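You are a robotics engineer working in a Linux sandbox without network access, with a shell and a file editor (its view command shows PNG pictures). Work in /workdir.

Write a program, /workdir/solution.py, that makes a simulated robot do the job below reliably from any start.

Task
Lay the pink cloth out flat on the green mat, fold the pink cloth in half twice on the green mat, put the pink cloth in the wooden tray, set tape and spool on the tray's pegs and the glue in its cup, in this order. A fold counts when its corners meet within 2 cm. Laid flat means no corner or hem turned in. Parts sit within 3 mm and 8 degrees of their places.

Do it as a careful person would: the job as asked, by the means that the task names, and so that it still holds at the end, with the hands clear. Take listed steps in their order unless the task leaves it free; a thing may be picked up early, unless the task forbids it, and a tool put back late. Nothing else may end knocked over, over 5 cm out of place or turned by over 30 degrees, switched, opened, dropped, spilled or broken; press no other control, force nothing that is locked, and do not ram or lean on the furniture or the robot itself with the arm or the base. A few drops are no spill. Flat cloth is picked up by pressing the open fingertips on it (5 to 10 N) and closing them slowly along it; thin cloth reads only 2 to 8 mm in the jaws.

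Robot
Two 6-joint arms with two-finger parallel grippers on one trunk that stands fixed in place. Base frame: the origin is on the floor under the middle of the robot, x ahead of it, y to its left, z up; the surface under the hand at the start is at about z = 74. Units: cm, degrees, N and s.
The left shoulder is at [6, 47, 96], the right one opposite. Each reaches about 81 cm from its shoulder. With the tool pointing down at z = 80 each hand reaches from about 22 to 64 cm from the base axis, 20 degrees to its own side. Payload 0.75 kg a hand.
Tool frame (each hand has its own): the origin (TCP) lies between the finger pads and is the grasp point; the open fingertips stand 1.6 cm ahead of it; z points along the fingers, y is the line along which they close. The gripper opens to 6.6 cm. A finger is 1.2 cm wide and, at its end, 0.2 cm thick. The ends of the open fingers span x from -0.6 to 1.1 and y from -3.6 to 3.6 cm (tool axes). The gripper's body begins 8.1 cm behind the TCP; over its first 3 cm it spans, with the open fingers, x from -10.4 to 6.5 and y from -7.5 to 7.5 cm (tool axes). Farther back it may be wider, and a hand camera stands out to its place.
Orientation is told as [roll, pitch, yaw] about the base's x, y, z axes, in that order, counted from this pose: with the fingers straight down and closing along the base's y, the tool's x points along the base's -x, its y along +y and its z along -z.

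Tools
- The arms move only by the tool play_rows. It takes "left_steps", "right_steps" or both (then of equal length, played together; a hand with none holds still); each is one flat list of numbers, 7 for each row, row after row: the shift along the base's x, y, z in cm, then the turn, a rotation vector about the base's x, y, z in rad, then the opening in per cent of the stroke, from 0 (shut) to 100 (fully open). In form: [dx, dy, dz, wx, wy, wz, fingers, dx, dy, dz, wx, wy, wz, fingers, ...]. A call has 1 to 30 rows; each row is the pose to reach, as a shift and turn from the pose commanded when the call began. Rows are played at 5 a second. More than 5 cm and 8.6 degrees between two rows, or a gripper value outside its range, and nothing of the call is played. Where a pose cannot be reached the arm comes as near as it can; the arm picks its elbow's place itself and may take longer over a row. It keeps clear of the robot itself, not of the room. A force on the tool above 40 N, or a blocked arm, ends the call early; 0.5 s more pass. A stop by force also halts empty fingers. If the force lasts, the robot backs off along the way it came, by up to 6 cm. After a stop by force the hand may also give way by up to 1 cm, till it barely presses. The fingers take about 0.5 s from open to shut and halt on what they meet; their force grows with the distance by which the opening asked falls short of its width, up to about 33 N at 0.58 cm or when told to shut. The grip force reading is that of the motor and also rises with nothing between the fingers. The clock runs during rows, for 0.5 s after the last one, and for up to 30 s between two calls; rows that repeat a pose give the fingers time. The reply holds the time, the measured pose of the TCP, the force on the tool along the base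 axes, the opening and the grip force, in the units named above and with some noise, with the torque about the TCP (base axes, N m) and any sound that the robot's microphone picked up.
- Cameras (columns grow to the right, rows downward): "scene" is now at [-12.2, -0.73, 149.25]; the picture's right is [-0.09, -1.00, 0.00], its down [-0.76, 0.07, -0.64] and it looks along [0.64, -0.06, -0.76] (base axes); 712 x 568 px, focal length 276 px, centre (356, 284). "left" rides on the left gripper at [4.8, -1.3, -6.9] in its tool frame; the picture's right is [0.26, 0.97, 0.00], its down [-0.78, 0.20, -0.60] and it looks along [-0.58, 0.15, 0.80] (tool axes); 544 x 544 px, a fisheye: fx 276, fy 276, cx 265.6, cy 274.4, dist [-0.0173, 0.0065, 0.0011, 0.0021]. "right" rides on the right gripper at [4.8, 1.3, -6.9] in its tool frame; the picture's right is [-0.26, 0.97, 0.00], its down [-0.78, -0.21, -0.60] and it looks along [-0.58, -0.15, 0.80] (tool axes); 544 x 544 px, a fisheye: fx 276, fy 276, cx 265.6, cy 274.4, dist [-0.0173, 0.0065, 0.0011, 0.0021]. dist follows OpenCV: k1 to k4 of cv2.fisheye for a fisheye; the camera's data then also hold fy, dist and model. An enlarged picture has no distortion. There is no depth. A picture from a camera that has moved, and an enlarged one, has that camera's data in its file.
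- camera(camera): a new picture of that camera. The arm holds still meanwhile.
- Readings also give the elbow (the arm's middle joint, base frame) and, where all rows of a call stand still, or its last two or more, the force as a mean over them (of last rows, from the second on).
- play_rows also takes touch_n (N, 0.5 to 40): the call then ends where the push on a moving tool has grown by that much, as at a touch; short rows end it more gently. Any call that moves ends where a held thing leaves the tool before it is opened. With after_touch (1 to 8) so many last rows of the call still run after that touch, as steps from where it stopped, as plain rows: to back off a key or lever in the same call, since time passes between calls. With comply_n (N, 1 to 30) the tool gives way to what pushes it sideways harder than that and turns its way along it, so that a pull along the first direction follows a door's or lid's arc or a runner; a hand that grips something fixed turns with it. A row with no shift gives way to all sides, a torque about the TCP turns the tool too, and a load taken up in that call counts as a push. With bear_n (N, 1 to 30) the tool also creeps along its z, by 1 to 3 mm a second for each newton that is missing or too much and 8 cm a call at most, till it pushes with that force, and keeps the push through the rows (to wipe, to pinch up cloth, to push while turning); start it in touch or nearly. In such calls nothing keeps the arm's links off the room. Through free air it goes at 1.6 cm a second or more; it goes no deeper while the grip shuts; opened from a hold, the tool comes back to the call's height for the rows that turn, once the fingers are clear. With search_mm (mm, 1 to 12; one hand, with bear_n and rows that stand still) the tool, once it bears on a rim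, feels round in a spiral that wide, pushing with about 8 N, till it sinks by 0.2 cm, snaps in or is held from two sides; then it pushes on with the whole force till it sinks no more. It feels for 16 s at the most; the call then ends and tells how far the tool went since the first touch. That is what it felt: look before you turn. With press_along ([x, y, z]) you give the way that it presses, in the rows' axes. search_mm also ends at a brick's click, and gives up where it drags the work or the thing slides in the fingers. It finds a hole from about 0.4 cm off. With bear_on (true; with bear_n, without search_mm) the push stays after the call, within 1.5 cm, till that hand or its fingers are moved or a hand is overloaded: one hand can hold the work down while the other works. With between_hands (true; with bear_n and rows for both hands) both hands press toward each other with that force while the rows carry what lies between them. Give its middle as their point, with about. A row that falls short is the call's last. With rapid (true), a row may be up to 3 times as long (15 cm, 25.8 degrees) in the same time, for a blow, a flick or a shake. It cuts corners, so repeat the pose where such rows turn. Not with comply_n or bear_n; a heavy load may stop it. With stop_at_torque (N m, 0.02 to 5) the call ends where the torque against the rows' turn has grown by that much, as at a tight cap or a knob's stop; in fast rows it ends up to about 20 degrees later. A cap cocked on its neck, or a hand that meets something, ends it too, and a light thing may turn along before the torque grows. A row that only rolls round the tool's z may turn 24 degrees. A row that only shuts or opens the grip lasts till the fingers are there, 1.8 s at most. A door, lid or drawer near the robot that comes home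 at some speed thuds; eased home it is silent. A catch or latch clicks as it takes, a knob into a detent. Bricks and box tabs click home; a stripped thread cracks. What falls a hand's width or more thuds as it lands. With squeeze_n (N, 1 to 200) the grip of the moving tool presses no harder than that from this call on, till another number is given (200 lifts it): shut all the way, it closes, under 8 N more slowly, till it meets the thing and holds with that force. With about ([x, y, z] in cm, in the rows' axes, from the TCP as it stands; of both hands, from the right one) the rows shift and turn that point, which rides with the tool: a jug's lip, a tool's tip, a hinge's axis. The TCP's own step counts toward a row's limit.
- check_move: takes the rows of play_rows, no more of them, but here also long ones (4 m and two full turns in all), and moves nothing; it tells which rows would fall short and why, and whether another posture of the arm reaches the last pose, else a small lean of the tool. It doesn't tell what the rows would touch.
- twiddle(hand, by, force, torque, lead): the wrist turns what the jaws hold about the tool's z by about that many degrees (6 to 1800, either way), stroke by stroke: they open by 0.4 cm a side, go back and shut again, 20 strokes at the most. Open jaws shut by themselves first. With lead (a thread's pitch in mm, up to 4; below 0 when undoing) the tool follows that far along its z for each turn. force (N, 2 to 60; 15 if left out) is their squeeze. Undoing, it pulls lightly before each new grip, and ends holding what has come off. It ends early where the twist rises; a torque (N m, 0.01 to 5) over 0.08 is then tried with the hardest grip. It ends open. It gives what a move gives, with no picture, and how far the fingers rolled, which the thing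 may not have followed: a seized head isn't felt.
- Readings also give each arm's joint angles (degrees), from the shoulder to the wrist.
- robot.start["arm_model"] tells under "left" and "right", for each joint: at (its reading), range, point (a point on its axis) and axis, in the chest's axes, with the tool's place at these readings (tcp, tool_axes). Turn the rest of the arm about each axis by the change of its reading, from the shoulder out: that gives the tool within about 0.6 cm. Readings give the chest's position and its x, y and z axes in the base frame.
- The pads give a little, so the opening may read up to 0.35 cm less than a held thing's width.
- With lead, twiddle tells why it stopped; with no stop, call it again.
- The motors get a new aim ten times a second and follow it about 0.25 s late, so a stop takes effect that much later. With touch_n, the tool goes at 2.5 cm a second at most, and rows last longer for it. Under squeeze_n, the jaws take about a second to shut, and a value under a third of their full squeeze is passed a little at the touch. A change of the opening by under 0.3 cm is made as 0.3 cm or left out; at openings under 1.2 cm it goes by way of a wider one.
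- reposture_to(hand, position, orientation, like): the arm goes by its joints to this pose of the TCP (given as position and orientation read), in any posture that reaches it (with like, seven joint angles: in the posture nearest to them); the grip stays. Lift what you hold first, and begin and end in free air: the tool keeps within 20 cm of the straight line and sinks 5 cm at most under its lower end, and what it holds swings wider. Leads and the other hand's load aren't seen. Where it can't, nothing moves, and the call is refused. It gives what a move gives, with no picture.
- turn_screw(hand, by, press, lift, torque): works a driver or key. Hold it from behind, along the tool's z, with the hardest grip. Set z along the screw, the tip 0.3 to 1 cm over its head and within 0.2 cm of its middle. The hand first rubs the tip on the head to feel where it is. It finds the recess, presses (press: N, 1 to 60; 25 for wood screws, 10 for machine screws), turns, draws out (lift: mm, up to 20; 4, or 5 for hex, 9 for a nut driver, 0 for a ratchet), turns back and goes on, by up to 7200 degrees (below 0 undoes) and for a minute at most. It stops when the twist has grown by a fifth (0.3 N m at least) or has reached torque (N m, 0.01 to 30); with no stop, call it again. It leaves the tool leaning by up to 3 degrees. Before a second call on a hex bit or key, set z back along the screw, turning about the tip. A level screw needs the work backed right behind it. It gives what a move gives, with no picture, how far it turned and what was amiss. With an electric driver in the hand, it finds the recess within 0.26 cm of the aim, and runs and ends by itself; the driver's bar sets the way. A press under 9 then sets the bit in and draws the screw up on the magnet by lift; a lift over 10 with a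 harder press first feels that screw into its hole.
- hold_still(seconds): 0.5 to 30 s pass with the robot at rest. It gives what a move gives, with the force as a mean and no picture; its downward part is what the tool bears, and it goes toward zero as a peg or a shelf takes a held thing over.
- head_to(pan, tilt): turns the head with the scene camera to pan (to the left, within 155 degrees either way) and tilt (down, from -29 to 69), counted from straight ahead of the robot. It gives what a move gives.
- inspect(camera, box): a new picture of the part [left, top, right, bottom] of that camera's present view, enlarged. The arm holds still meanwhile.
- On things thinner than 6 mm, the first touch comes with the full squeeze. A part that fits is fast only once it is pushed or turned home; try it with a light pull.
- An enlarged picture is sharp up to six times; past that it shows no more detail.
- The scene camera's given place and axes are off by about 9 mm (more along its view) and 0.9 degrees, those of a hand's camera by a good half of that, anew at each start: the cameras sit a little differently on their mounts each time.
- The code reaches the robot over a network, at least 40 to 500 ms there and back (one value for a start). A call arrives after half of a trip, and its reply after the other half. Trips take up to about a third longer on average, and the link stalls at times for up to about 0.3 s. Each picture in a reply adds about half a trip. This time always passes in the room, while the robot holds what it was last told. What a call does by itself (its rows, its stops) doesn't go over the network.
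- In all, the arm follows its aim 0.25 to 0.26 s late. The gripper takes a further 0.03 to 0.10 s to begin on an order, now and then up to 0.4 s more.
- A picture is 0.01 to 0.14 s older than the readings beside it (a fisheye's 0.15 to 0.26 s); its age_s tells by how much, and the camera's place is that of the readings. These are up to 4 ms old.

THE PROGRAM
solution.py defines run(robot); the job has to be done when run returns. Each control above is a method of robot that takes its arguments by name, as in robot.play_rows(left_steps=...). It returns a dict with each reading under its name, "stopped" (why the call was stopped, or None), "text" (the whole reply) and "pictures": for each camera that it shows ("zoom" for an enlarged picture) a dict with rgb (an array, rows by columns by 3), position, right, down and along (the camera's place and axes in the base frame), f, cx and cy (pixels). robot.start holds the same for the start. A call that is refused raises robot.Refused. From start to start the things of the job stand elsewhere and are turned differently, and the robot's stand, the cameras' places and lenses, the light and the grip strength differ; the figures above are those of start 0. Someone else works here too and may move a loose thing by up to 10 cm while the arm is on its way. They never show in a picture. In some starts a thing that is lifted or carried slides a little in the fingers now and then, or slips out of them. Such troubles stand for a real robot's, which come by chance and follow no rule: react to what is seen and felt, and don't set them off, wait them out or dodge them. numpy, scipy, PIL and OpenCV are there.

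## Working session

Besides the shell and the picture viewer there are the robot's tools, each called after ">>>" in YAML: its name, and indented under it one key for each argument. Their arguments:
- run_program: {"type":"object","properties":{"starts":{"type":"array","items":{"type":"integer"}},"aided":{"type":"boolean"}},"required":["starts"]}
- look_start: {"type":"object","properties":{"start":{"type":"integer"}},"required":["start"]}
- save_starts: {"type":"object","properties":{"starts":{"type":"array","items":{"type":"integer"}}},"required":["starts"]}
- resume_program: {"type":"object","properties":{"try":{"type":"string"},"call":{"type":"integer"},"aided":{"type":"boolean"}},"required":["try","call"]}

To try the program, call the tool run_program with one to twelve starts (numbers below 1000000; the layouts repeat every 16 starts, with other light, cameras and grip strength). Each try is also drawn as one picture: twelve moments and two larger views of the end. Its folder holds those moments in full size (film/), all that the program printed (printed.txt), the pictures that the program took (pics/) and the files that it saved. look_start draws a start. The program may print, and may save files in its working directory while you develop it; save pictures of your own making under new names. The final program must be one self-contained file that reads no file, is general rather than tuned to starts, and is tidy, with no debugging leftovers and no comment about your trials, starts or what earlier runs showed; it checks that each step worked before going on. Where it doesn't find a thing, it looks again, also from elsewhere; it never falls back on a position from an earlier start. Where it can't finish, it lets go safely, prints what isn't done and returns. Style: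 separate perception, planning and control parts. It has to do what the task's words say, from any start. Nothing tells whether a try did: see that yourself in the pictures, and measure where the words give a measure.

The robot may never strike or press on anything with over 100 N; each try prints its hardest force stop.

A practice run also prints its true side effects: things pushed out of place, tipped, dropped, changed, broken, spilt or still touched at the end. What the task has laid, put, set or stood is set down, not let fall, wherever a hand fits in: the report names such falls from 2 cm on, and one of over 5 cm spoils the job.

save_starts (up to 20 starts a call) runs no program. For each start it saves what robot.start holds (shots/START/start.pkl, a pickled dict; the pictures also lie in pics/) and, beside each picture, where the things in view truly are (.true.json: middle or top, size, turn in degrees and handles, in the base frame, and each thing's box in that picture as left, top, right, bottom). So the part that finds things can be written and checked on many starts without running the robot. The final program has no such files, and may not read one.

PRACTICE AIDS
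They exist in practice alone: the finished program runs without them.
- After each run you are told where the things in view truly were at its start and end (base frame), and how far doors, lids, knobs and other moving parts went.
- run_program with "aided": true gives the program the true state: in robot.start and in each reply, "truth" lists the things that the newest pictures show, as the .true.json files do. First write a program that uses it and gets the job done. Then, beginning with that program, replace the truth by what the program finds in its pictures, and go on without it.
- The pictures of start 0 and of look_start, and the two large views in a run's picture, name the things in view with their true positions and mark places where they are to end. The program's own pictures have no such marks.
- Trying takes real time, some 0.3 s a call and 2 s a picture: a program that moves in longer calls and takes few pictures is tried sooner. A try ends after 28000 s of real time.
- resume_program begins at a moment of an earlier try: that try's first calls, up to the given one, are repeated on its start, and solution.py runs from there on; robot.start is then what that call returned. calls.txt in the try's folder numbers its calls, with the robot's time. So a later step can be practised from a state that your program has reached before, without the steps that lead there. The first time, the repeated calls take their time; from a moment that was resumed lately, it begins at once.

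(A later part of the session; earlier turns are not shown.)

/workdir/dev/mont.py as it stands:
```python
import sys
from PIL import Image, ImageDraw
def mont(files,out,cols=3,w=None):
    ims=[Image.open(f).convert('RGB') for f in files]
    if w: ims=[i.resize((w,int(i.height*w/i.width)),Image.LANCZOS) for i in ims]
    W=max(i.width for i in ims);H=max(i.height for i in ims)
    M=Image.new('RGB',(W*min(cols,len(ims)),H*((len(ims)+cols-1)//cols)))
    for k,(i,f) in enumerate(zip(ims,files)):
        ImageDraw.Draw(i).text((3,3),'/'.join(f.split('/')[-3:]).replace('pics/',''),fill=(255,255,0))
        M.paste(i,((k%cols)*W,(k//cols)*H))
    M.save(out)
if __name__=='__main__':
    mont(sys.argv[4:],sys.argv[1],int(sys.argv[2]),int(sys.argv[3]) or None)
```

```bash
cd /workdir && cat dev/harness.py; cat dev/brief.py dev/mock.py dev/t7.py | head -120; cat src/55_part_plan.py
```

```text
# ======================================================================== dev harness
import time as _time, pickle as _pickle, traceback as _tb, os as _os, glob as _glob
np.set_printoptions(precision=1, suppress=True, linewidth=250)
_log = open("log.txt", "a")
_T0 = _time.time()
_S = {"t": 0.0, "n": 0, "call": 0, "pic": 0}
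_print = print
_START = _os.getcwd().split("start")[-1]
def print(*a):
    _log.write("[%d %.0fs] " % (_S["call"], _S["t"]) + " ".join("%.2f" % x if isinstance(x, float) else str(x) for x in a) + "\n"); _log.flush()
class _Robot:
    def __init__(s, r): s._r = r; s.start = r.start; s.Refused = r.Refused
    def __getattr__(s, n):
        f = getattr(s._r, n)
        def g(**k):
            r = f(**k); _S["call"] += 1; _S["t"] = r.get("t", _S["t"])
            if r.get("stopped"): print("   STOP", r["stopped"])
            if n == "play_rows":
                x = [l for l in r["text"].split("\n") if not l.startswith(("left", "right", "chest", "head", "t:", "stop"))]
                if x: print("   TEXT", x)
            if r.get("pictures"):
                _S["truth"] = r.get("truth") or []
            return r
        return g
def _truth(name):
    x = [t for t in _S.get("truth", []) if t["name"] == name]
    return x[-1] if x else None
def _save(name, rgb):
    _S["n"] += 1; n = "d%03d_%s.jpg" % (_S["n"], name); cv2.imwrite(n, np.ascontiguousarray(rgb[..., ::-1]), [1, 88]); return n
def _wrap(owner, name, after=None, before=None):
    if not (name in owner if isinstance(owner, dict) else hasattr(owner, name)): return
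    f = owner[name] if isinstance(owner, dict) else getattr(owner, name)
    def g(*a, **k):
        if before: before(*a, **k)
        r = f(*a, **k)
        if after: after(r, *a, **k)
        return r
    if isinstance(owner, dict): owner[name] = g
    else: setattr(owner, name, g)
def _dump(rig, path="state.pkl"):
    _pickle.dump(dict(arms={s: a.__dict__ for s, a in rig.arms.items()}, mat=tuple(rig.mat), scene=rig.scene.__dict__, shift=_S.get("shift", 0), empty=getattr(rig, "empty", None)), open(path, "wb"))
def _restore(robot, run):
    d = _pickle.load(open("/workdir/runs/%s_start%s/state.pkl" % (run, _START), "rb"))
    rig = Rig.__new__(Rig); rig.robot = robot; rig.reply = robot.hold_still(seconds=0.5); rig.arms = {}
    for s in SIDES:
        rig.arms[s] = Arm.__new__(Arm); rig.arms[s].__dict__.update(d["arms"][s])
    rig.mat = Frame(*d["mat"]); rig.scene = View.__new__(View); rig.scene.__dict__.update(d["scene"]); _S["shift"] = d["shift"]
    rig.empty = d.get("empty") or {s: 0.0 for s in SIDES}
    rig.lag = {s: np.zeros(6) for s in SIDES}; rig.opening = {s: rig.width(s) if rig.width(s) > 1.0 else 0.0 for s in SIDES}; rig.aim = {}
    for s in SIDES:
        rig.opening[s] = min(rig.opening[s], STROKE); p, R = rig.pose(s); rig.aim[s] = Place(p, bearing(R[:, 1]) - 90.0)
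    _S["rig"] = rig
    return rig
def _draw(o, view, centre, hand):
    top = TopView(view, centre, 14, MAT_Z + .3, .07) if hand else TopView(view, o.middle if o else centre, 30, MAT_Z + .3, .15)
    im = top.rgb.copy()
    if o:
        cv2.polylines(im, [top.to_pixels(o.points).round().astype(np.int32)], True, (255, 255, 255), 1)
        for c in o.corners():
            cv2.line(im, *[tuple(top.to_pixels(p).round().astype(int).tolist()) for p in (c.xy, c.xy + 1.5 * c.inward)], (0, 0, 255), 1)
    t = _truth("pink cloth")
    if t:
        for i, c in enumerate(t["own_corners"]):
            u = top.to_pixels(np.array(c[:2]) + _S.get("shift", 0)).round().astype(int).tolist(); cv2.circle(im, u, 4, (255, 255, 0), 1); cv2.putText(im, str(i), (u[0] + 5, u[1]), 0, .4, (255, 255, 0))
    name = _save("hand" if hand else "scene", im); _S["ims"] = (_S.get("ims", []) + [(top, im, name)])[-3:]; _S["name"] = name
    if not hand: print("  look", name, o and "cover %.2f" % (o.area / CLOTH ** 2), t and t["own_corners"], t and t["lies_open"])
_wrap(globals(), "find_cloth", lambda o, view, centre, *a, **k: _draw(o, view, centre, view.lens is not None))
_wrap(globals(), "refine_cloth", lambda o, old, view, *a, **k: _draw(o, view, view.on_level(np.array([272., 150.]), MAT_Z), True))
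def _pinch_before(rig, pinches, *a, **k):
    for top, im, name in _S.get("ims", [])[-len(pinches) - 1:]:
        for pinch in pinches.values():
            for c in pinch.contacts(): cv2.circle(im, top.to_pixels(c).round().astype(int).tolist(), 3, (0, 255, 255), -1)
        cv2.imwrite(name, np.ascontiguousarray(im[..., ::-1]))
def _pinch_after(r, rig, pinches, *a, **k):
    for side, pinch in pinches.items():
        p, R = rig.pose(side)
        print("  pinch", side, pinch.middle, "head %.0f tilt %.0f" % pinch.place[1:3], "swing", pinch.swing, "err", rig.tips(side) - pinch.place.p, "roll %.1f" % math.degrees(R[2, 1]), "w", rig.width(side), "F", rig.reply[side + "_wrist_force"])
_wrap(Rig, "pinch", _pinch_after, _pinch_before)
def _cal_after(r, rig):
    t = _truth("green mat"); _S["rig"] = rig
    if t: _S["shift"] = rig.mat.origin - t["top"][:2]
    print("calibrated", rig.mat, _S.get("shift"), [len(a.sightings) for a in rig.arms.values()], getattr(rig, "empty", None)); _dump(rig)
_wrap(Rig, "calibrate", _cal_after)
if _os.path.exists("/workdir/dev/hooks.py"): exec(open("/workdir/dev/hooks.py").read())
_run = run
def run(robot):
    try: _run(_Robot(robot))
    except Exception: print(_tb.format_exc()); _print("EXC", _tb.format_exc()[-200:])
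    if "rig" in _S: _dump(_S["rig"])
    print("real time %.0f" % (_time.time() - _T0))
import sys,re
for d in sys.argv[1:]:
    print('==',d)
    out=[]
    for l in open(d+'/log.txt'):
        l=l.strip()
        m=re.match(r'\[(\d+) (\d+)s\]\s+(.*)',l)
        if not m: continue
        c,t,x=m.groups()
        if x.startswith('look'):
            p=x.split(); out.append(f"{p[1][1:4]}:{p[-1]}")
        elif x.startswith('take'):
            out.append('take'+''.join(re.findall(r"\('(.)",x)).upper()+('+' if '-> True' in x else '-')+x[x.rfind('['):].replace(' ',''))
        elif x.startswith(('OPEN','LAY','F_FOLD','S_')): out.append(f"\n  [{c} {t}] "+x.split()[0][:12]+(' '+re.search(r"span [\d.]+",x).group(0) if x.startswith(('LAY_FLAT','LAY_FROM_S')) else ''))
        elif x.startswith('pull'): out.append('pull'+re.search(r'span ([\d.]+)',x).group(1))
        elif x.startswith('flat?'): out.append('FLAT='+x.split()[3]+x.split()[1][0])
        elif x.startswith('folded?'): g=re.search(r'gap ([\d.]+)',x); out.append('FOLD%s=%s gap %s'%(x.split()[1],x.split()[3],g and g.group(1)))
        elif x.startswith(('STOP','spreading','start','stow','sett','gave')): out.append('<'+x[:70]+'>')
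    print(' '.join(out))
exec(open('/workdir/dev/load.py').read())
class Mock:
    """Perfect arms and a flat polygon for cloth."""
    class Refused(Exception): pass
    def __init__(s, n):
        s.start=pickle.load(open(f'/workdir/shots/{n}/start.pkl','rb')); s.arms={h:Arm(h,s.start) for h in SIDES}
        s.pose={h:s.arms[h].read_pose(s.start) for h in SIDES}; s.w={h:6.6 for h in SIDES}; s.t=0; s.poly=None; s.worst={}; s.taut=29
    def reply(s):
        r={'stopped':None,'t':s.t,'text':''}
        for h in SIDES:
            p,R=s.pose[h]; r[h+'_position']=p; r[h+'_orientation']=Rotation.from_matrix(R@TOOL_DOWN).as_euler('xyz',degrees=True); r[h+'_width']=max(s.w[h],0.2); r[h+'_wrist_force']=[0,0,0]
        return r
    def hold_still(s,seconds): return s.reply()
    def play_rows(s,left_steps=None,right_steps=None,bear_n=None,press_along=None,**k):
        for h,rows in (('left',left_steps),('right',right_steps)):
            if rows is None: continue
            rows=np.reshape(rows,(-1,7)); assert len(rows)<=30; p0,R0=s.pose[h]; a=s.arms[h]
            for r in rows:
                p,R=p0+r[:3],turn_by(r[3:6])@R0; assert norm(p-s.pose[h][0])<=5 and norm(turn_vector(R@s.pose[h][1].T))<=np.radians(8.6) and 0<=r[6]<=100
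                q=a.inverse(p,R); miss=norm(a.forward(q)[0]-p); q=np.degrees(q)
                if miss>0.5 or abs(q[4])>120 or q[4]<3 or abs(q[3])>100 or q[1]<-20 or q[1]>100: s.worst[(h,*np.round(p/5)*5)]=(round(miss,1),q.round())
                s.pose[h]=(p,R); s.w[h]=r[6]*.066
            if press_along is not None and press_along[1]:
                d=norm(s.pose['left'][0]-s.pose['right'][0]); s.pose[h]=(s.pose[h][0]+np.array(press_along)*np.clip(s.taut-d,0,4.5),s.pose[h][1])
        s.t+=len(left_steps or right_steps)/7*.2+.7
        return s.reply()
    def render(s,d):
        v=View(d); h,w=v.rgb.shape[:2]; g=v.on_level(np.mgrid[:w,:h].T,CLOTH_Z)
        m=cv2.fillPoly(np.zeros((1200,2000),np.uint8),[((np.array(s.poly)+[0,100])*10).round().astype(int)[:,::-1]],1)
        m=cv2.remap(m,(g[...,1]*10+1000).astype(np.float32),(g[...,0]*10).astype(np.float32),0)
        return dict(d,rgb=np.where(m[...,None]>0,[240,120,150],[90,90,90]).astype(np.uint8))
    def camera(s,camera):
        d=dict(s.start['pictures'][camera])
        if camera!='scene':
            a=s.arms[camera]; p,R=s.pose[camera]; C=R@a.mount_R; d.update(position=p+R@a.mount_p,right=C[:,0],down=C[:,1],along=C[:,2])
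        return {'pictures':{camera:s.render(d)}}
    def inspect(s,camera,box): return {'pictures':{'zoom':s.camera(camera)['pictures'][camera]}}
def mock_rig(n):
    m=Mock(n); rig=Rig(m); rig.mat=find_mat(rig.scene); return m,rig
def square(c,h=17.5,hy=None): return [[c[0]+i*h,c[1]+j*(hy or h)] for i,j in ((1,1),(-1,1),(-1,-1),(1,-1))]
exec(open('/workdir/dev/mock.py').read())
import traceback
for n in (0,3):
    m,rig=mock_rig(n); rig.scene=View(m.start['pictures']['scene'])
    print(rig.mat)
    m.poly=square((46,-8))
    sp=Spreader(rig); sheet=sp.run(); print(sheet.sides, sheet.flaw_as_open())
    def attempt(f,*a):
        try: r=f(*a); print(f.__name__,'ok',m.t); return r
        except Trouble as t: print(f.__name__,'TROUBLE',t)
        except Exception: traceback.print_exc()
    o=sp.look(); h=share_hems(o,rig.arms); attempt(sp.lay_from_hem,o,h[0])
    f=Folder(rig,1.0)
    attempt(f.fold_once,sheet)
    m.poly=square((40.5,-5.5),8.75,17.5); strip=Sheet(f.look(),rig.mat); print(strip.flaw_as_folded(1))
    attempt(f.fold_again,strip)
    m.poly=square((42.5,-7.2),8.75); p=Sheet(f.look(),rig.mat); print(p.flaw_as_folded(2))
    s=Stower(rig); attempt(s.scoop,p)
    rig.find_tray=lambda park=True: Frame(rig.mat.to_base([7,-37]),rig.mat.yaw)
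    attempt(s.draw_into,rig.find_tray()); attempt(s.fetch,p.outline,rig.find_tray())
    print(m.worst)


# ======================================================================== planning: parts

class Room:
    """What stands about the tray, for telling how clear of it a hand and its load stay."""
    DECK = (19.3, 83.6)          # the robot's own deck ends at this x, and is this high

    def __init__(self, arm, tray, standing):
        self.arm, self.tray = arm, tray
        self.posts = [(foot, part.radius, foot[2] + part.height) for part, foot in standing.items()]
        self.posts += [(tray.to_base(part.seat), radius, TRAY_Z + part.lip) for part, radius in zip(PARTS, (1.2, 0.5, 2.3))]
        self.posts.append((arm.shoulder, 9.0, arm.shoulder[2]))

    def clearance(self, points):
        z = points[:, 2]
        gaps = [np.maximum(np.linalg.norm(points[:, :2] - xy[:2], axis=1) - radius, z - top) for xy, radius, top in self.posts]
        gaps.append(np.maximum(np.abs(self.tray.to_local(points)).max(1) - TRAY_HALF, z - TRAY_RIM_Z))
        gaps.append(np.maximum(points[:, 0] - self.DECK[0], z - self.DECK[1]))
        return float(np.min(gaps))

    def hand_clearance(self, place, opening):
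        fingers = [(x * (0.65 + 0.28 * h), side * (opening / 2 + thick * min(0.25 + 0.38 * h, 2.6)), -h)
                   for h in (0.0, 1.2, 2.5, 4.0, 6.0, 8.0) for x in (-1, 0, 1) for side in (-1, 1) for thick in (0, 1)]
        body = [(x, y * half, -9.7) for x, half in ((-10.7, 3.0), (-7.0, 4.0), (-3.0, 7.5), (0.0, 7.5), (3.0, 7.5))
                for y in (-1.0, -0.5, 0.0, 0.5, 1.0)]
        camera = [(x, y, -7.5) for x in (4.0, 6.2) for y in (-3.0, 0.0, 3.0)]
        return self.clearance(place.p + np.array(fingers + body + camera) @ self.arm.rotation(place).T)

    def grasp(self, part, foot):
        """The grasp from above that stays clearest, is little tilted and needs little turning afterwards."""
        def merit(place):
            clearance = min(self.hand_clearance(place.moved(rise * UP), grasp_opening(part)) for rise in (0.0, 2.0, 4.0))
            return min(clearance, 1.3) - abs(place.tilt) / 60.0 - abs(place.heading - self.tray.yaw) / 200.0

        places = [Place(foot + part.grip * UP, heading, tilt) for heading in range(-105, 106, 15) for tilt in (0, -10, -20)]
        return max(places, key=merit)

    def route(self, part, start, end):
        """Places that take a held part round whatever stands between, staying low for as long as they can."""
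        def clearance(path):
            ring = np.array([at(part.radius * toward(a), z - part.grip) for a in range(0, 360, 30) for z in (0.0, part.height)])
            places = [Place(*(np.add(m, u * np.subtract(n, m)) for m, n in zip(a, b)))
                      for a, b in zip([start] + path, path) for u in np.linspace(0.1, 1.0, 10)]
            return min(min(self.clearance(place.p + ring), self.hand_clearance(place, 2 * part.radius)) for place in places)

        way, options = unit((end.p - start.p)[:2]), []
        for level, aside, back in itertools.product((0.0, 1.5, 7.0), (0.0, 4.0, -4.0, 8.0, -8.0), (5.5, 11.0)):
            via = end._replace(p=at(end.p[:2] - back * way + aside * way[::-1] * [-1, 1], end.p[2] + level))
            for rise in (start.p[2] + 1.3, via.p[2]):
                path = [start.at_height(rise), via._replace(heading=(start.heading + end.heading) / 2), end.moved(level * UP), end]
                options.append((clearance(path[:3]), path))
                if options[-1][0] > 0.3:
                    return path
        return max(options, key=lambda option: option[0])[1]


def grasp_opening(part):
    return min(2 * part.radius + 1.7, STROKE)
```

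```bash
cd /workdir && ls runs | grep 049; python3 dev/brief.py runs/049_start{0..11} | cut -c1-400 | head -80; ls runs/049_start0 | head -50
```

```text
049_start0
049_start1
049_start10
049_start11
049_start2
049_start3
049_start4
049_start5
049_start6
049_start7
049_start8
049_start9
== runs/049_start0
001:0.23 takeL+[0.27,6.61] 
  [22 43] OPEN_FROM_CO 003:0.30 takeR+[0.23,0.34] 
  [32 73] LAY_FROM_SID span 35.5 005:0.38 takeR+[0.23,0.3] 
  [43 101] LAY_FLAT span 24.6 pull24.9 007:0.48 takeR+[4.07,0.19] 
  [56 150] OPEN_FROM_CO 009:0.33 takeL+[0.15,6.0] 
  [66 180] OPEN_FROM_CO 011:0.41 takeR+[0.15,0.19] 
  [75 206] LAY_FROM_SID span 32.3 013:0.64 takeR+[0.15,0.19] 
  [86 234] LAY_FLAT span 28.0 pull28.9 015:0.98 FLAT=1.73F 
  [93 258] LAY_FROM_HEM takeLR+[0.19,0.15] 
  [99 273] LAY_FLAT span 29.2 018:0.97 FLAT=1.21F 
  [105 295] LAY_FROM_HEM takeLR-[0.0,0.15] 021:0.96 FLAT=1.44F 
  [114 315] LAY_FROM_HEM takeLR+[0.19,0.15] 
  [120 329] LAY_FLAT span 28.9 024:0.97 FLAT=1.53F 
  [126 347] LAY_FROM_HEM takeLR-[0.0,0.19] 027:0.96 FLAT=1.55F 
  [136 368] LAY_FROM_HEM takeLR+[0.19,0.15] 
  [143 384] LAY_FLAT span 28.1 pull28.2 030:0.97 FLAT=1.67F 
  [150 404] LAY_FROM_HEM takeLR+[0.15,0.19] 
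  [157 421] LAY_FLAT span 24.4 pull25.1 033:0.96 FLAT=1.77F takeR+[3.95,0.23] 
  [169 458] OPEN_FROM_CO 035:0.43 takeL+[0.19,0.23] 
  [178 485] LAY_FROM_SID span 27.5 037:0.39 takeL+[0.19,0.23] 
  [189 513] LAY_FLAT span 25.4 pull26.0 039:0.93 FLAT=2.15F 
  [196 536] LAY_FROM_HEM takeLR+[0.19,0.19] 
  [204 554] LAY_FLAT span 27.4 pull27.8 042:0.96 FLAT=1.76F 
  [211 578] LAY_FROM_HEM takeLR+[0.19,0.19] 
  [219 595] LAY_FLAT span 26.8 pull27.4 045:0.95 FLAT=1.70F
== runs/049_start1
001:0.23 takeL+[0.34,6.59] 
  [22 32] OPEN_FROM_CO 003:0.27 takeR+[6.03,0.22] 
  [33 64] OPEN_FROM_CO 005:0.37 takeL+[0.29,0.22] 
  [41 87] LAY_FROM_SID span 23.4 007:0.33 takeL+[0.18,0.22] 
  [52 116] LAY_FLAT span 25.3 pull26.1 009:0.94 FLAT=2.46F 
  [59 136] LAY_FROM_HEM takeLR-[0.0,0.2] 012:0.94 FLAT=2.19F 
  [69 155] LAY_FROM_HEM takeLR+[0.18,0.18] 
  [76 170] LAY_FLAT span 28.6 015:0.98 FLAT=1.69F 
  [82 190] LAY_FROM_HEM takeLR+[0.17,0.18] 
  [89 204] LAY_FLAT span 28.6 018:0.98 FLAT=1.43F 
  [95 220] LAY_FROM_HEM takeLR+[0.15,0.18] 
  [101 233] LAY_FLAT span 29.8 021:0.97 FLAT=1.33F 
  [107 250] LAY_FROM_HEM takeLR+[0.2,0.18] 
  [115 266] LAY_FLAT span 29.0 024:0.97 FLAT=1.29T 
  [121 285] F_FOLD_ONCE 027:0.52 FOLD1=1.29 gap 2.1 <starting over with the cloth: fold 1 does not lie true> 028:0.52 takeR+[5.99,0.22] 
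  [147 348] OPEN_FROM_CO 030:0.25 takeL+[0.11,6.02] 
  [157 378] OPEN_FROM_CO 032:0.34 takeR+[0.1,0.25] 
  [166 404] LAY_FROM_SID span 34.2 034:0.38 takeR+[0.1,0.18] 
  [177 432] LAY_FLAT span 29.5 036:0.95 FLAT=1.59F 
  [183 450] LAY_FROM_HEM takeLR+[0.2,0.18] 
  [190 464] LAY_FLAT span 28.7 039:0.97 FLAT=1.71F 
  [196 485] LAY_FROM_HEM takeLR+[0.18,0.2] 
  [204 500] LAY_FLAT span 28.0 pull28.0 042:0.97 FLAT=1.67F 
  [211 519] LAY_FROM_HEM takeLR+[0.17,0.15] 
  [217 532] LAY_FLAT span 27.9 pull29.1 045:0.97 FLAT=0.89T 
  [224 551] F_FOLD_ONCE 048:0.50 FOLD1=1.37 gap 4.4 <starting over with the cloth: fold 1 does not lie true> 049:0.50 takeR+[6.01,0.27]
== runs/049_start2
001:0.26 takeL+[0.43,6.57] 
  [22 37] OPEN_FROM_CO 003:0.20 takeR+[6.02,0.21] 
  [34 70] OPEN_FROM_CO 005:0.39 takeL+[0.21,0.22] 
  [43 96] LAY_FROM_SID span 28.8 007:0.65 takeL+[0.18,0.22] 
  [54 123] LAY_FLAT span 27.1 009:0.89 FLAT=2.80F takeR+[3.98,0.24] 
  [65 158] OPEN_FROM_CO 011:0.41 takeL+[0.2,0.22] 
  [73 183] LAY_FROM_SID span 33.5 013:0.60 takeL+[0.17,0.22] 
  [84 211] LAY_FLAT span 26.7 015:0.86 FLAT=3.80F 
  [90 230] LAY_FROM_HEM <STOP stopped in row 2 (left hand): the held thing left the tool; the c> takeLR-[0.0,0.17] 018:0.88 FLAT=3.39F 
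  [99 250] LAY_FROM_HEM <STOP stopped in row 2 (left hand): the held thing left the tool; the c> takeLR-[0.0,0.2] 021:0.89 FLAT=2.77F 
  [108 271] LAY_FROM_HEM takeLR+[0.18,0.2] 
  [116 287] LAY_FLAT span 23.0 pull23.0 024:0.95 FLAT=2.35F 
  [123 307] LAY_FROM_HEM takeLR+[0.15,0.15] 
  [129 321] LAY_FLAT span 29.5 027:0.96 FLAT=1.86F 
  [135 338] LAY_FROM_HEM takeLR+[0.22,0.21] 
  [143 354] LAY_FLAT span 25.0 pull25.5 030:0.96 FLAT=1.57F 
  [150 374] LAY_FROM_HEM takeLR+[0.18,0.17] 
  [157 388] LAY_FLAT span 29.6 033:0.97 FLAT=1.66F takeR+[3.98,0.24] 
  [169 422] OPEN_FROM_CO 035:0.42 takeL+[0.25,0.24] 
  [177 447] LAY_FROM_SID span 36.5 037:0.46 takeL+[0.34,0.24] 
  [188 474] LAY_FLAT span 27.4 039:0.94 FLAT=1.75F takeR+[3.99,0.24] 
  [199 509] OPEN_FROM_CO 041:0.38 takeL+[0.27,0.22] 
  [207 535] LAY_FROM_SID span 24.1 043:0.42 takeL+[0.18,0.22] 
  [218 565] LAY_FLAT span 25.7 045:0.88 FLAT=2.89F takeR+[3.98,0.22]
== runs/049_start3
001:0.19 takeL+[0.18,6.56] 
calls.txt
d001_scene.jpg
d002_hand.jpg
d003_scene.jpg
d004_hand.jpg
d005_scene.jpg
d006_hand.jpg
d007_scene.jpg
d008_hand.jpg
d009_scene.jpg
d010_hand.jpg
d011_scene.jpg
d012_hand.jpg
d013_scene.jpg
d014_hand.jpg
d015_scene.jpg
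d016_hand.jpg
d017_hand.jpg
d018_scene.jpg
d019_hand.jpg
d020_hand.jpg
d021_scene.jpg
d022_hand.jpg
d023_hand.jpg
d024_scene.jpg
d025_hand.jpg
d026_hand.jpg
d027_scene.jpg
d028_hand.jpg
d029_hand.jpg
d030_scene.jpg
d031_hand.jpg
d032_hand.jpg
d033_scene.jpg
d034_hand.jpg
d035_scene.jpg
d036_hand.jpg
d037_scene.jpg
d038_hand.jpg
d039_scene.jpg
d040_hand.jpg
d041_hand.jpg
d042_scene.jpg
d043_hand.jpg
d044_hand.jpg
d045_scene.jpg
film
film.png
log.txt
pics
```

```bash
cd /workdir && python3 dev/brief.py runs/049_start{3..11} | cut -c1-200 | awk '/^==/{n=0} n<11{print} {n++}'; f=""; for s in 0 1 2 3; do f="$f $(ls runs/049_start$s/d*scene.jpg | head -8)"; done; python3 dev/mont.py /tmp/m.png 8 250 $f
```

```text
== runs/049_start3
001:0.19 takeL+[0.18,6.56] 
  [22 43] OPEN_FROM_CO 003:0.32 takeR-[6.02,0.0] 005:0.34 takeR+[6.02,0.36] 
  [42 106] OPEN_FROM_CO 007:0.27 takeL+[0.22,6.04] 
  [54 144] OPEN_FROM_CO 009:0.41 takeR+[0.22,0.22] 
  [63 171] LAY_FROM_SID span 25.6 011:0.77 012:0.80 FLAT=6.24F 
  [70 190] LAY_FROM_HEM takeLR+[0.18,0.16] 
  [76 203] LAY_FLAT span 30.7 015:0.97 FLAT=1.17F 
  [82 221] LAY_FROM_HEM takeLR+[0.16,0.18] 
  [90 237] LAY_FLAT span 27.9 pull28.2 018:0.98 FLAT=1.56F 
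  [97 257] LAY_FROM_HEM takeLR+[0.18,0.18] 
== runs/049_start4
001:0.27 takeL+[0.25,6.59] 
  [22 32] OPEN_FROM_CO 003:0.39 takeR+[6.05,0.14] 
  [33 63] OPEN_FROM_CO 005:0.34 takeL+[0.29,0.14] 
  [42 86] LAY_FROM_SID span 34.5 
  [42 86] LAY_FLAT span 34.5 007:0.44 takeR+[3.96,0.22] 
  [53 116] OPEN_FROM_CO 009:0.42 takeL+[1.15,0.22] 
  [61 140] LAY_FROM_SID span 22.7 011:0.64 012:0.71 FLAT=8.87F 
  [68 158] LAY_FROM_HEM takeLR+[0.18,0.25] 
  [75 172] LAY_FLAT span 26.9 pull26.9 015:0.90 FLAT=2.22F 
  [82 194] LAY_FROM_HEM takeLR+[0.18,0.18] 
== runs/049_start5
001:0.27 takeL+[0.38,6.59] 
  [22 37] OPEN_FROM_CO 003:0.32 takeR+[5.98,0.16] 
  [33 69] OPEN_FROM_CO 005:0.35 takeL+[0.93,0.16] 
  [42 95] LAY_FROM_SID span 30.9 007:0.83 008:0.87 FLAT=3.19F 
  [49 113] LAY_FROM_HEM takeLR+[0.16,0.16] 
  [56 128] LAY_FLAT span 30.6 011:0.98 FLAT=0.70T 
  [62 145] F_FOLD_ONCE 014:0.50 FOLD1=1.26 gap 2.5 <starting over with the cloth: fold 1 does not lie true> 015:0.50 takeR+[6.02,0.26] 
  [90 221] OPEN_FROM_CO 017:0.37 takeL+[0.19,5.98] 
  [100 253] OPEN_FROM_CO 019:0.33 takeR+[6.05,0.16] 
  [112 285] OPEN_FROM_CO 021:0.41 takeL+[0.22,0.16] 
== runs/049_start6
001:0.23 takeL+[0.24,6.6] 
  [22 41] OPEN_FROM_CO 003:0.33 takeR+[5.97,0.16] 
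  [34 75] OPEN_FROM_CO 005:0.40 takeL+[0.2,0.16] 
  [42 99] LAY_FROM_SID span 35.3 007:0.57 takeL+[0.15,0.16] 
  [53 127] LAY_FLAT span 28.4 pull29.6 009:0.73 FLAT=9.19F 
  [60 149] LAY_FROM_HEM takeLR+[0.16,0.2] 
  [68 166] LAY_FLAT span 30.5 012:0.98 FLAT=1.10F 
  [74 186] LAY_FROM_HEM takeLR+[0.16,0.16] 
  [81 201] LAY_FLAT span 28.8 015:0.98 FLAT=1.29F 
  [87 218] LAY_FROM_HEM takeLR+[0.2,0.15] 
== runs/049_start7
001:0.20 takeL+[0.31,6.6] 
  [22 41] OPEN_FROM_CO 003:0.30 takeR+[5.95,0.21] 
  [34 76] OPEN_FROM_CO 005:0.42 takeL+[0.18,0.21] 
  [43 101] LAY_FROM_SID span 30.0 007:0.89 008:0.94 FLAT=2.22F 
  [50 119] LAY_FROM_HEM takeLR+[0.16,0.21] 
  [57 133] LAY_FLAT span 30.3 011:0.98 FLAT=0.65T 
  [63 151] F_FOLD_ONCE 014:0.50 FOLD1=1.06 gap 2.4 <starting over with the cloth: fold 1 does not lie true> 015:0.50 takeR+[6.03,0.21] 
  [92 228] OPEN_FROM_CO 017:0.36 takeL+[0.18,6.06] 
  [103 259] OPEN_FROM_CO 019:0.42 takeR+[0.18,0.18] 
  [111 283] LAY_FROM_SID span 27.9 021:0.65 takeR-[0.18,0.0] 023:0.67 takeR+[0.18,0.18] 
== runs/049_start8
001:0.24 takeL+[0.31,6.6] 
  [22 35] OPEN_FROM_CO 003:0.32 takeR+[5.98,0.15] 
  [33 67] OPEN_FROM_CO 005:0.41 takeL+[0.28,0.15] 
  [41 90] LAY_FROM_SID span 27.7 007:0.35 takeL+[0.22,0.15] 
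  [52 116] LAY_FLAT span 33.6 009:0.56 takeR+[4.03,0.22] 
  [63 147] OPEN_FROM_CO 011:0.28 takeL+[0.25,0.22] 
  [72 171] LAY_FROM_SID span 25.5 013:0.33 takeL+[0.81,0.22] 
  [83 202] LAY_FLAT span 32.6 015:0.50 <STOP stopped in row 14 (right hand): the force on the tool passed its > takeR+[3.97,0.22] 
  [94 230] OPEN_FROM_CO 017:0.27 takeL+[0.22,0.22] 
  [103 256] LAY_FROM_SID span 25.6 019:0.33 takeL+[0.25,0.22] 
== runs/049_start9
001:0.26 takeL+[0.31,6.6] 
  [22 34] OPEN_FROM_CO 003:0.31 takeR+[5.95,0.22] 
  [33 67] OPEN_FROM_CO 005:0.38 takeL+[0.25,0.19] 
  [41 91] LAY_FROM_SID span 28.4 007:0.36 takeL+[0.19,0.19] 
  [52 120] LAY_FLAT span 27.9 pull29.0 009:0.94 FLAT=1.40F 
  [59 141] LAY_FROM_HEM takeLR-[0.0,0.19] 012:0.95 FLAT=1.07T 
  [69 161] F_FOLD_ONCE 015:0.52 FOLD1=0.56 gap 2.3 
  [84 203] F_FOLD_AGAIN 017:0.44 018:0.33 FOLD2=7.91 gap 20.3 <starting over with the cloth: fold 2 does not lie true> 019:0.33 takeR+[5.95,0.25] 
  [118 287] OPEN_FROM_CO 021:0.31 takeL+[0.19,6.01] 
  [128 319] OPEN_FROM_CO 023:0.42 takeR+[0.19,0.22] 
== runs/049_start10
001:0.28 takeL+[0.42,6.59] 
  [22 37] OPEN_FROM_CO 003:0.33 takeR+[6.05,0.18] 
  [34 71] OPEN_FROM_CO 005:0.30 takeL+[0.22,0.18] 
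  [44 105] LAY_FROM_SID span 32.2 007:0.46 takeL+[0.22,0.18] 
  [56 140] LAY_FLAT span 28.6 009:0.86 FLAT=5.04F 
  [62 160] LAY_FROM_HEM <STOP stopped in row 2 (left hand): the held thing left the tool; the c> takeLR-[0.06,0.26] 012:0.87 FLAT=4.53F 
  [72 183] LAY_FROM_HEM takeLR+[0.18,0.19] 
  [80 199] LAY_FLAT span 27.1 pull27.4 015:0.97 FLAT=1.55F 
  [87 218] LAY_FROM_HEM takeLR+[0.18,0.16] 
  [94 233] LAY_FLAT span 25.2 pull25.6 018:0.97 FLAT=1.85F takeR+[3.97,0.22] 
== runs/049_start11
001:0.25 takeL+[0.72,6.59] 
  [22 44] OPEN_FROM_CO 003:0.20 takeR+[6.01,0.22] 
  [33 80] OPEN_FROM_CO 005:0.31 takeL+[0.32,0.22] 
  [44 116] LAY_FROM_SID span 33.5 007:0.42 takeL+[0.22,0.22] 
  [56 154] LAY_FLAT span 25.6 pull27.2 pull28.2 009:0.49 takeR+[4.03,0.18] 
  [69 203] OPEN_FROM_CO 011:0.30 takeL+[0.18,6.01] 
  [79 237] OPEN_FROM_CO 013:0.32 takeR+[6.01,1.22] 
  [89 268] OPEN_FROM_CO 015:0.35 takeL-[6.59,1.15] 017:0.35 takeL+[0.25,1.15] 
  [103 308] LAY_FROM_SID span 25.9 
  [103 308] LAY_FLAT span 25.9 pull27.4 pull28.8 019:0.57 
```

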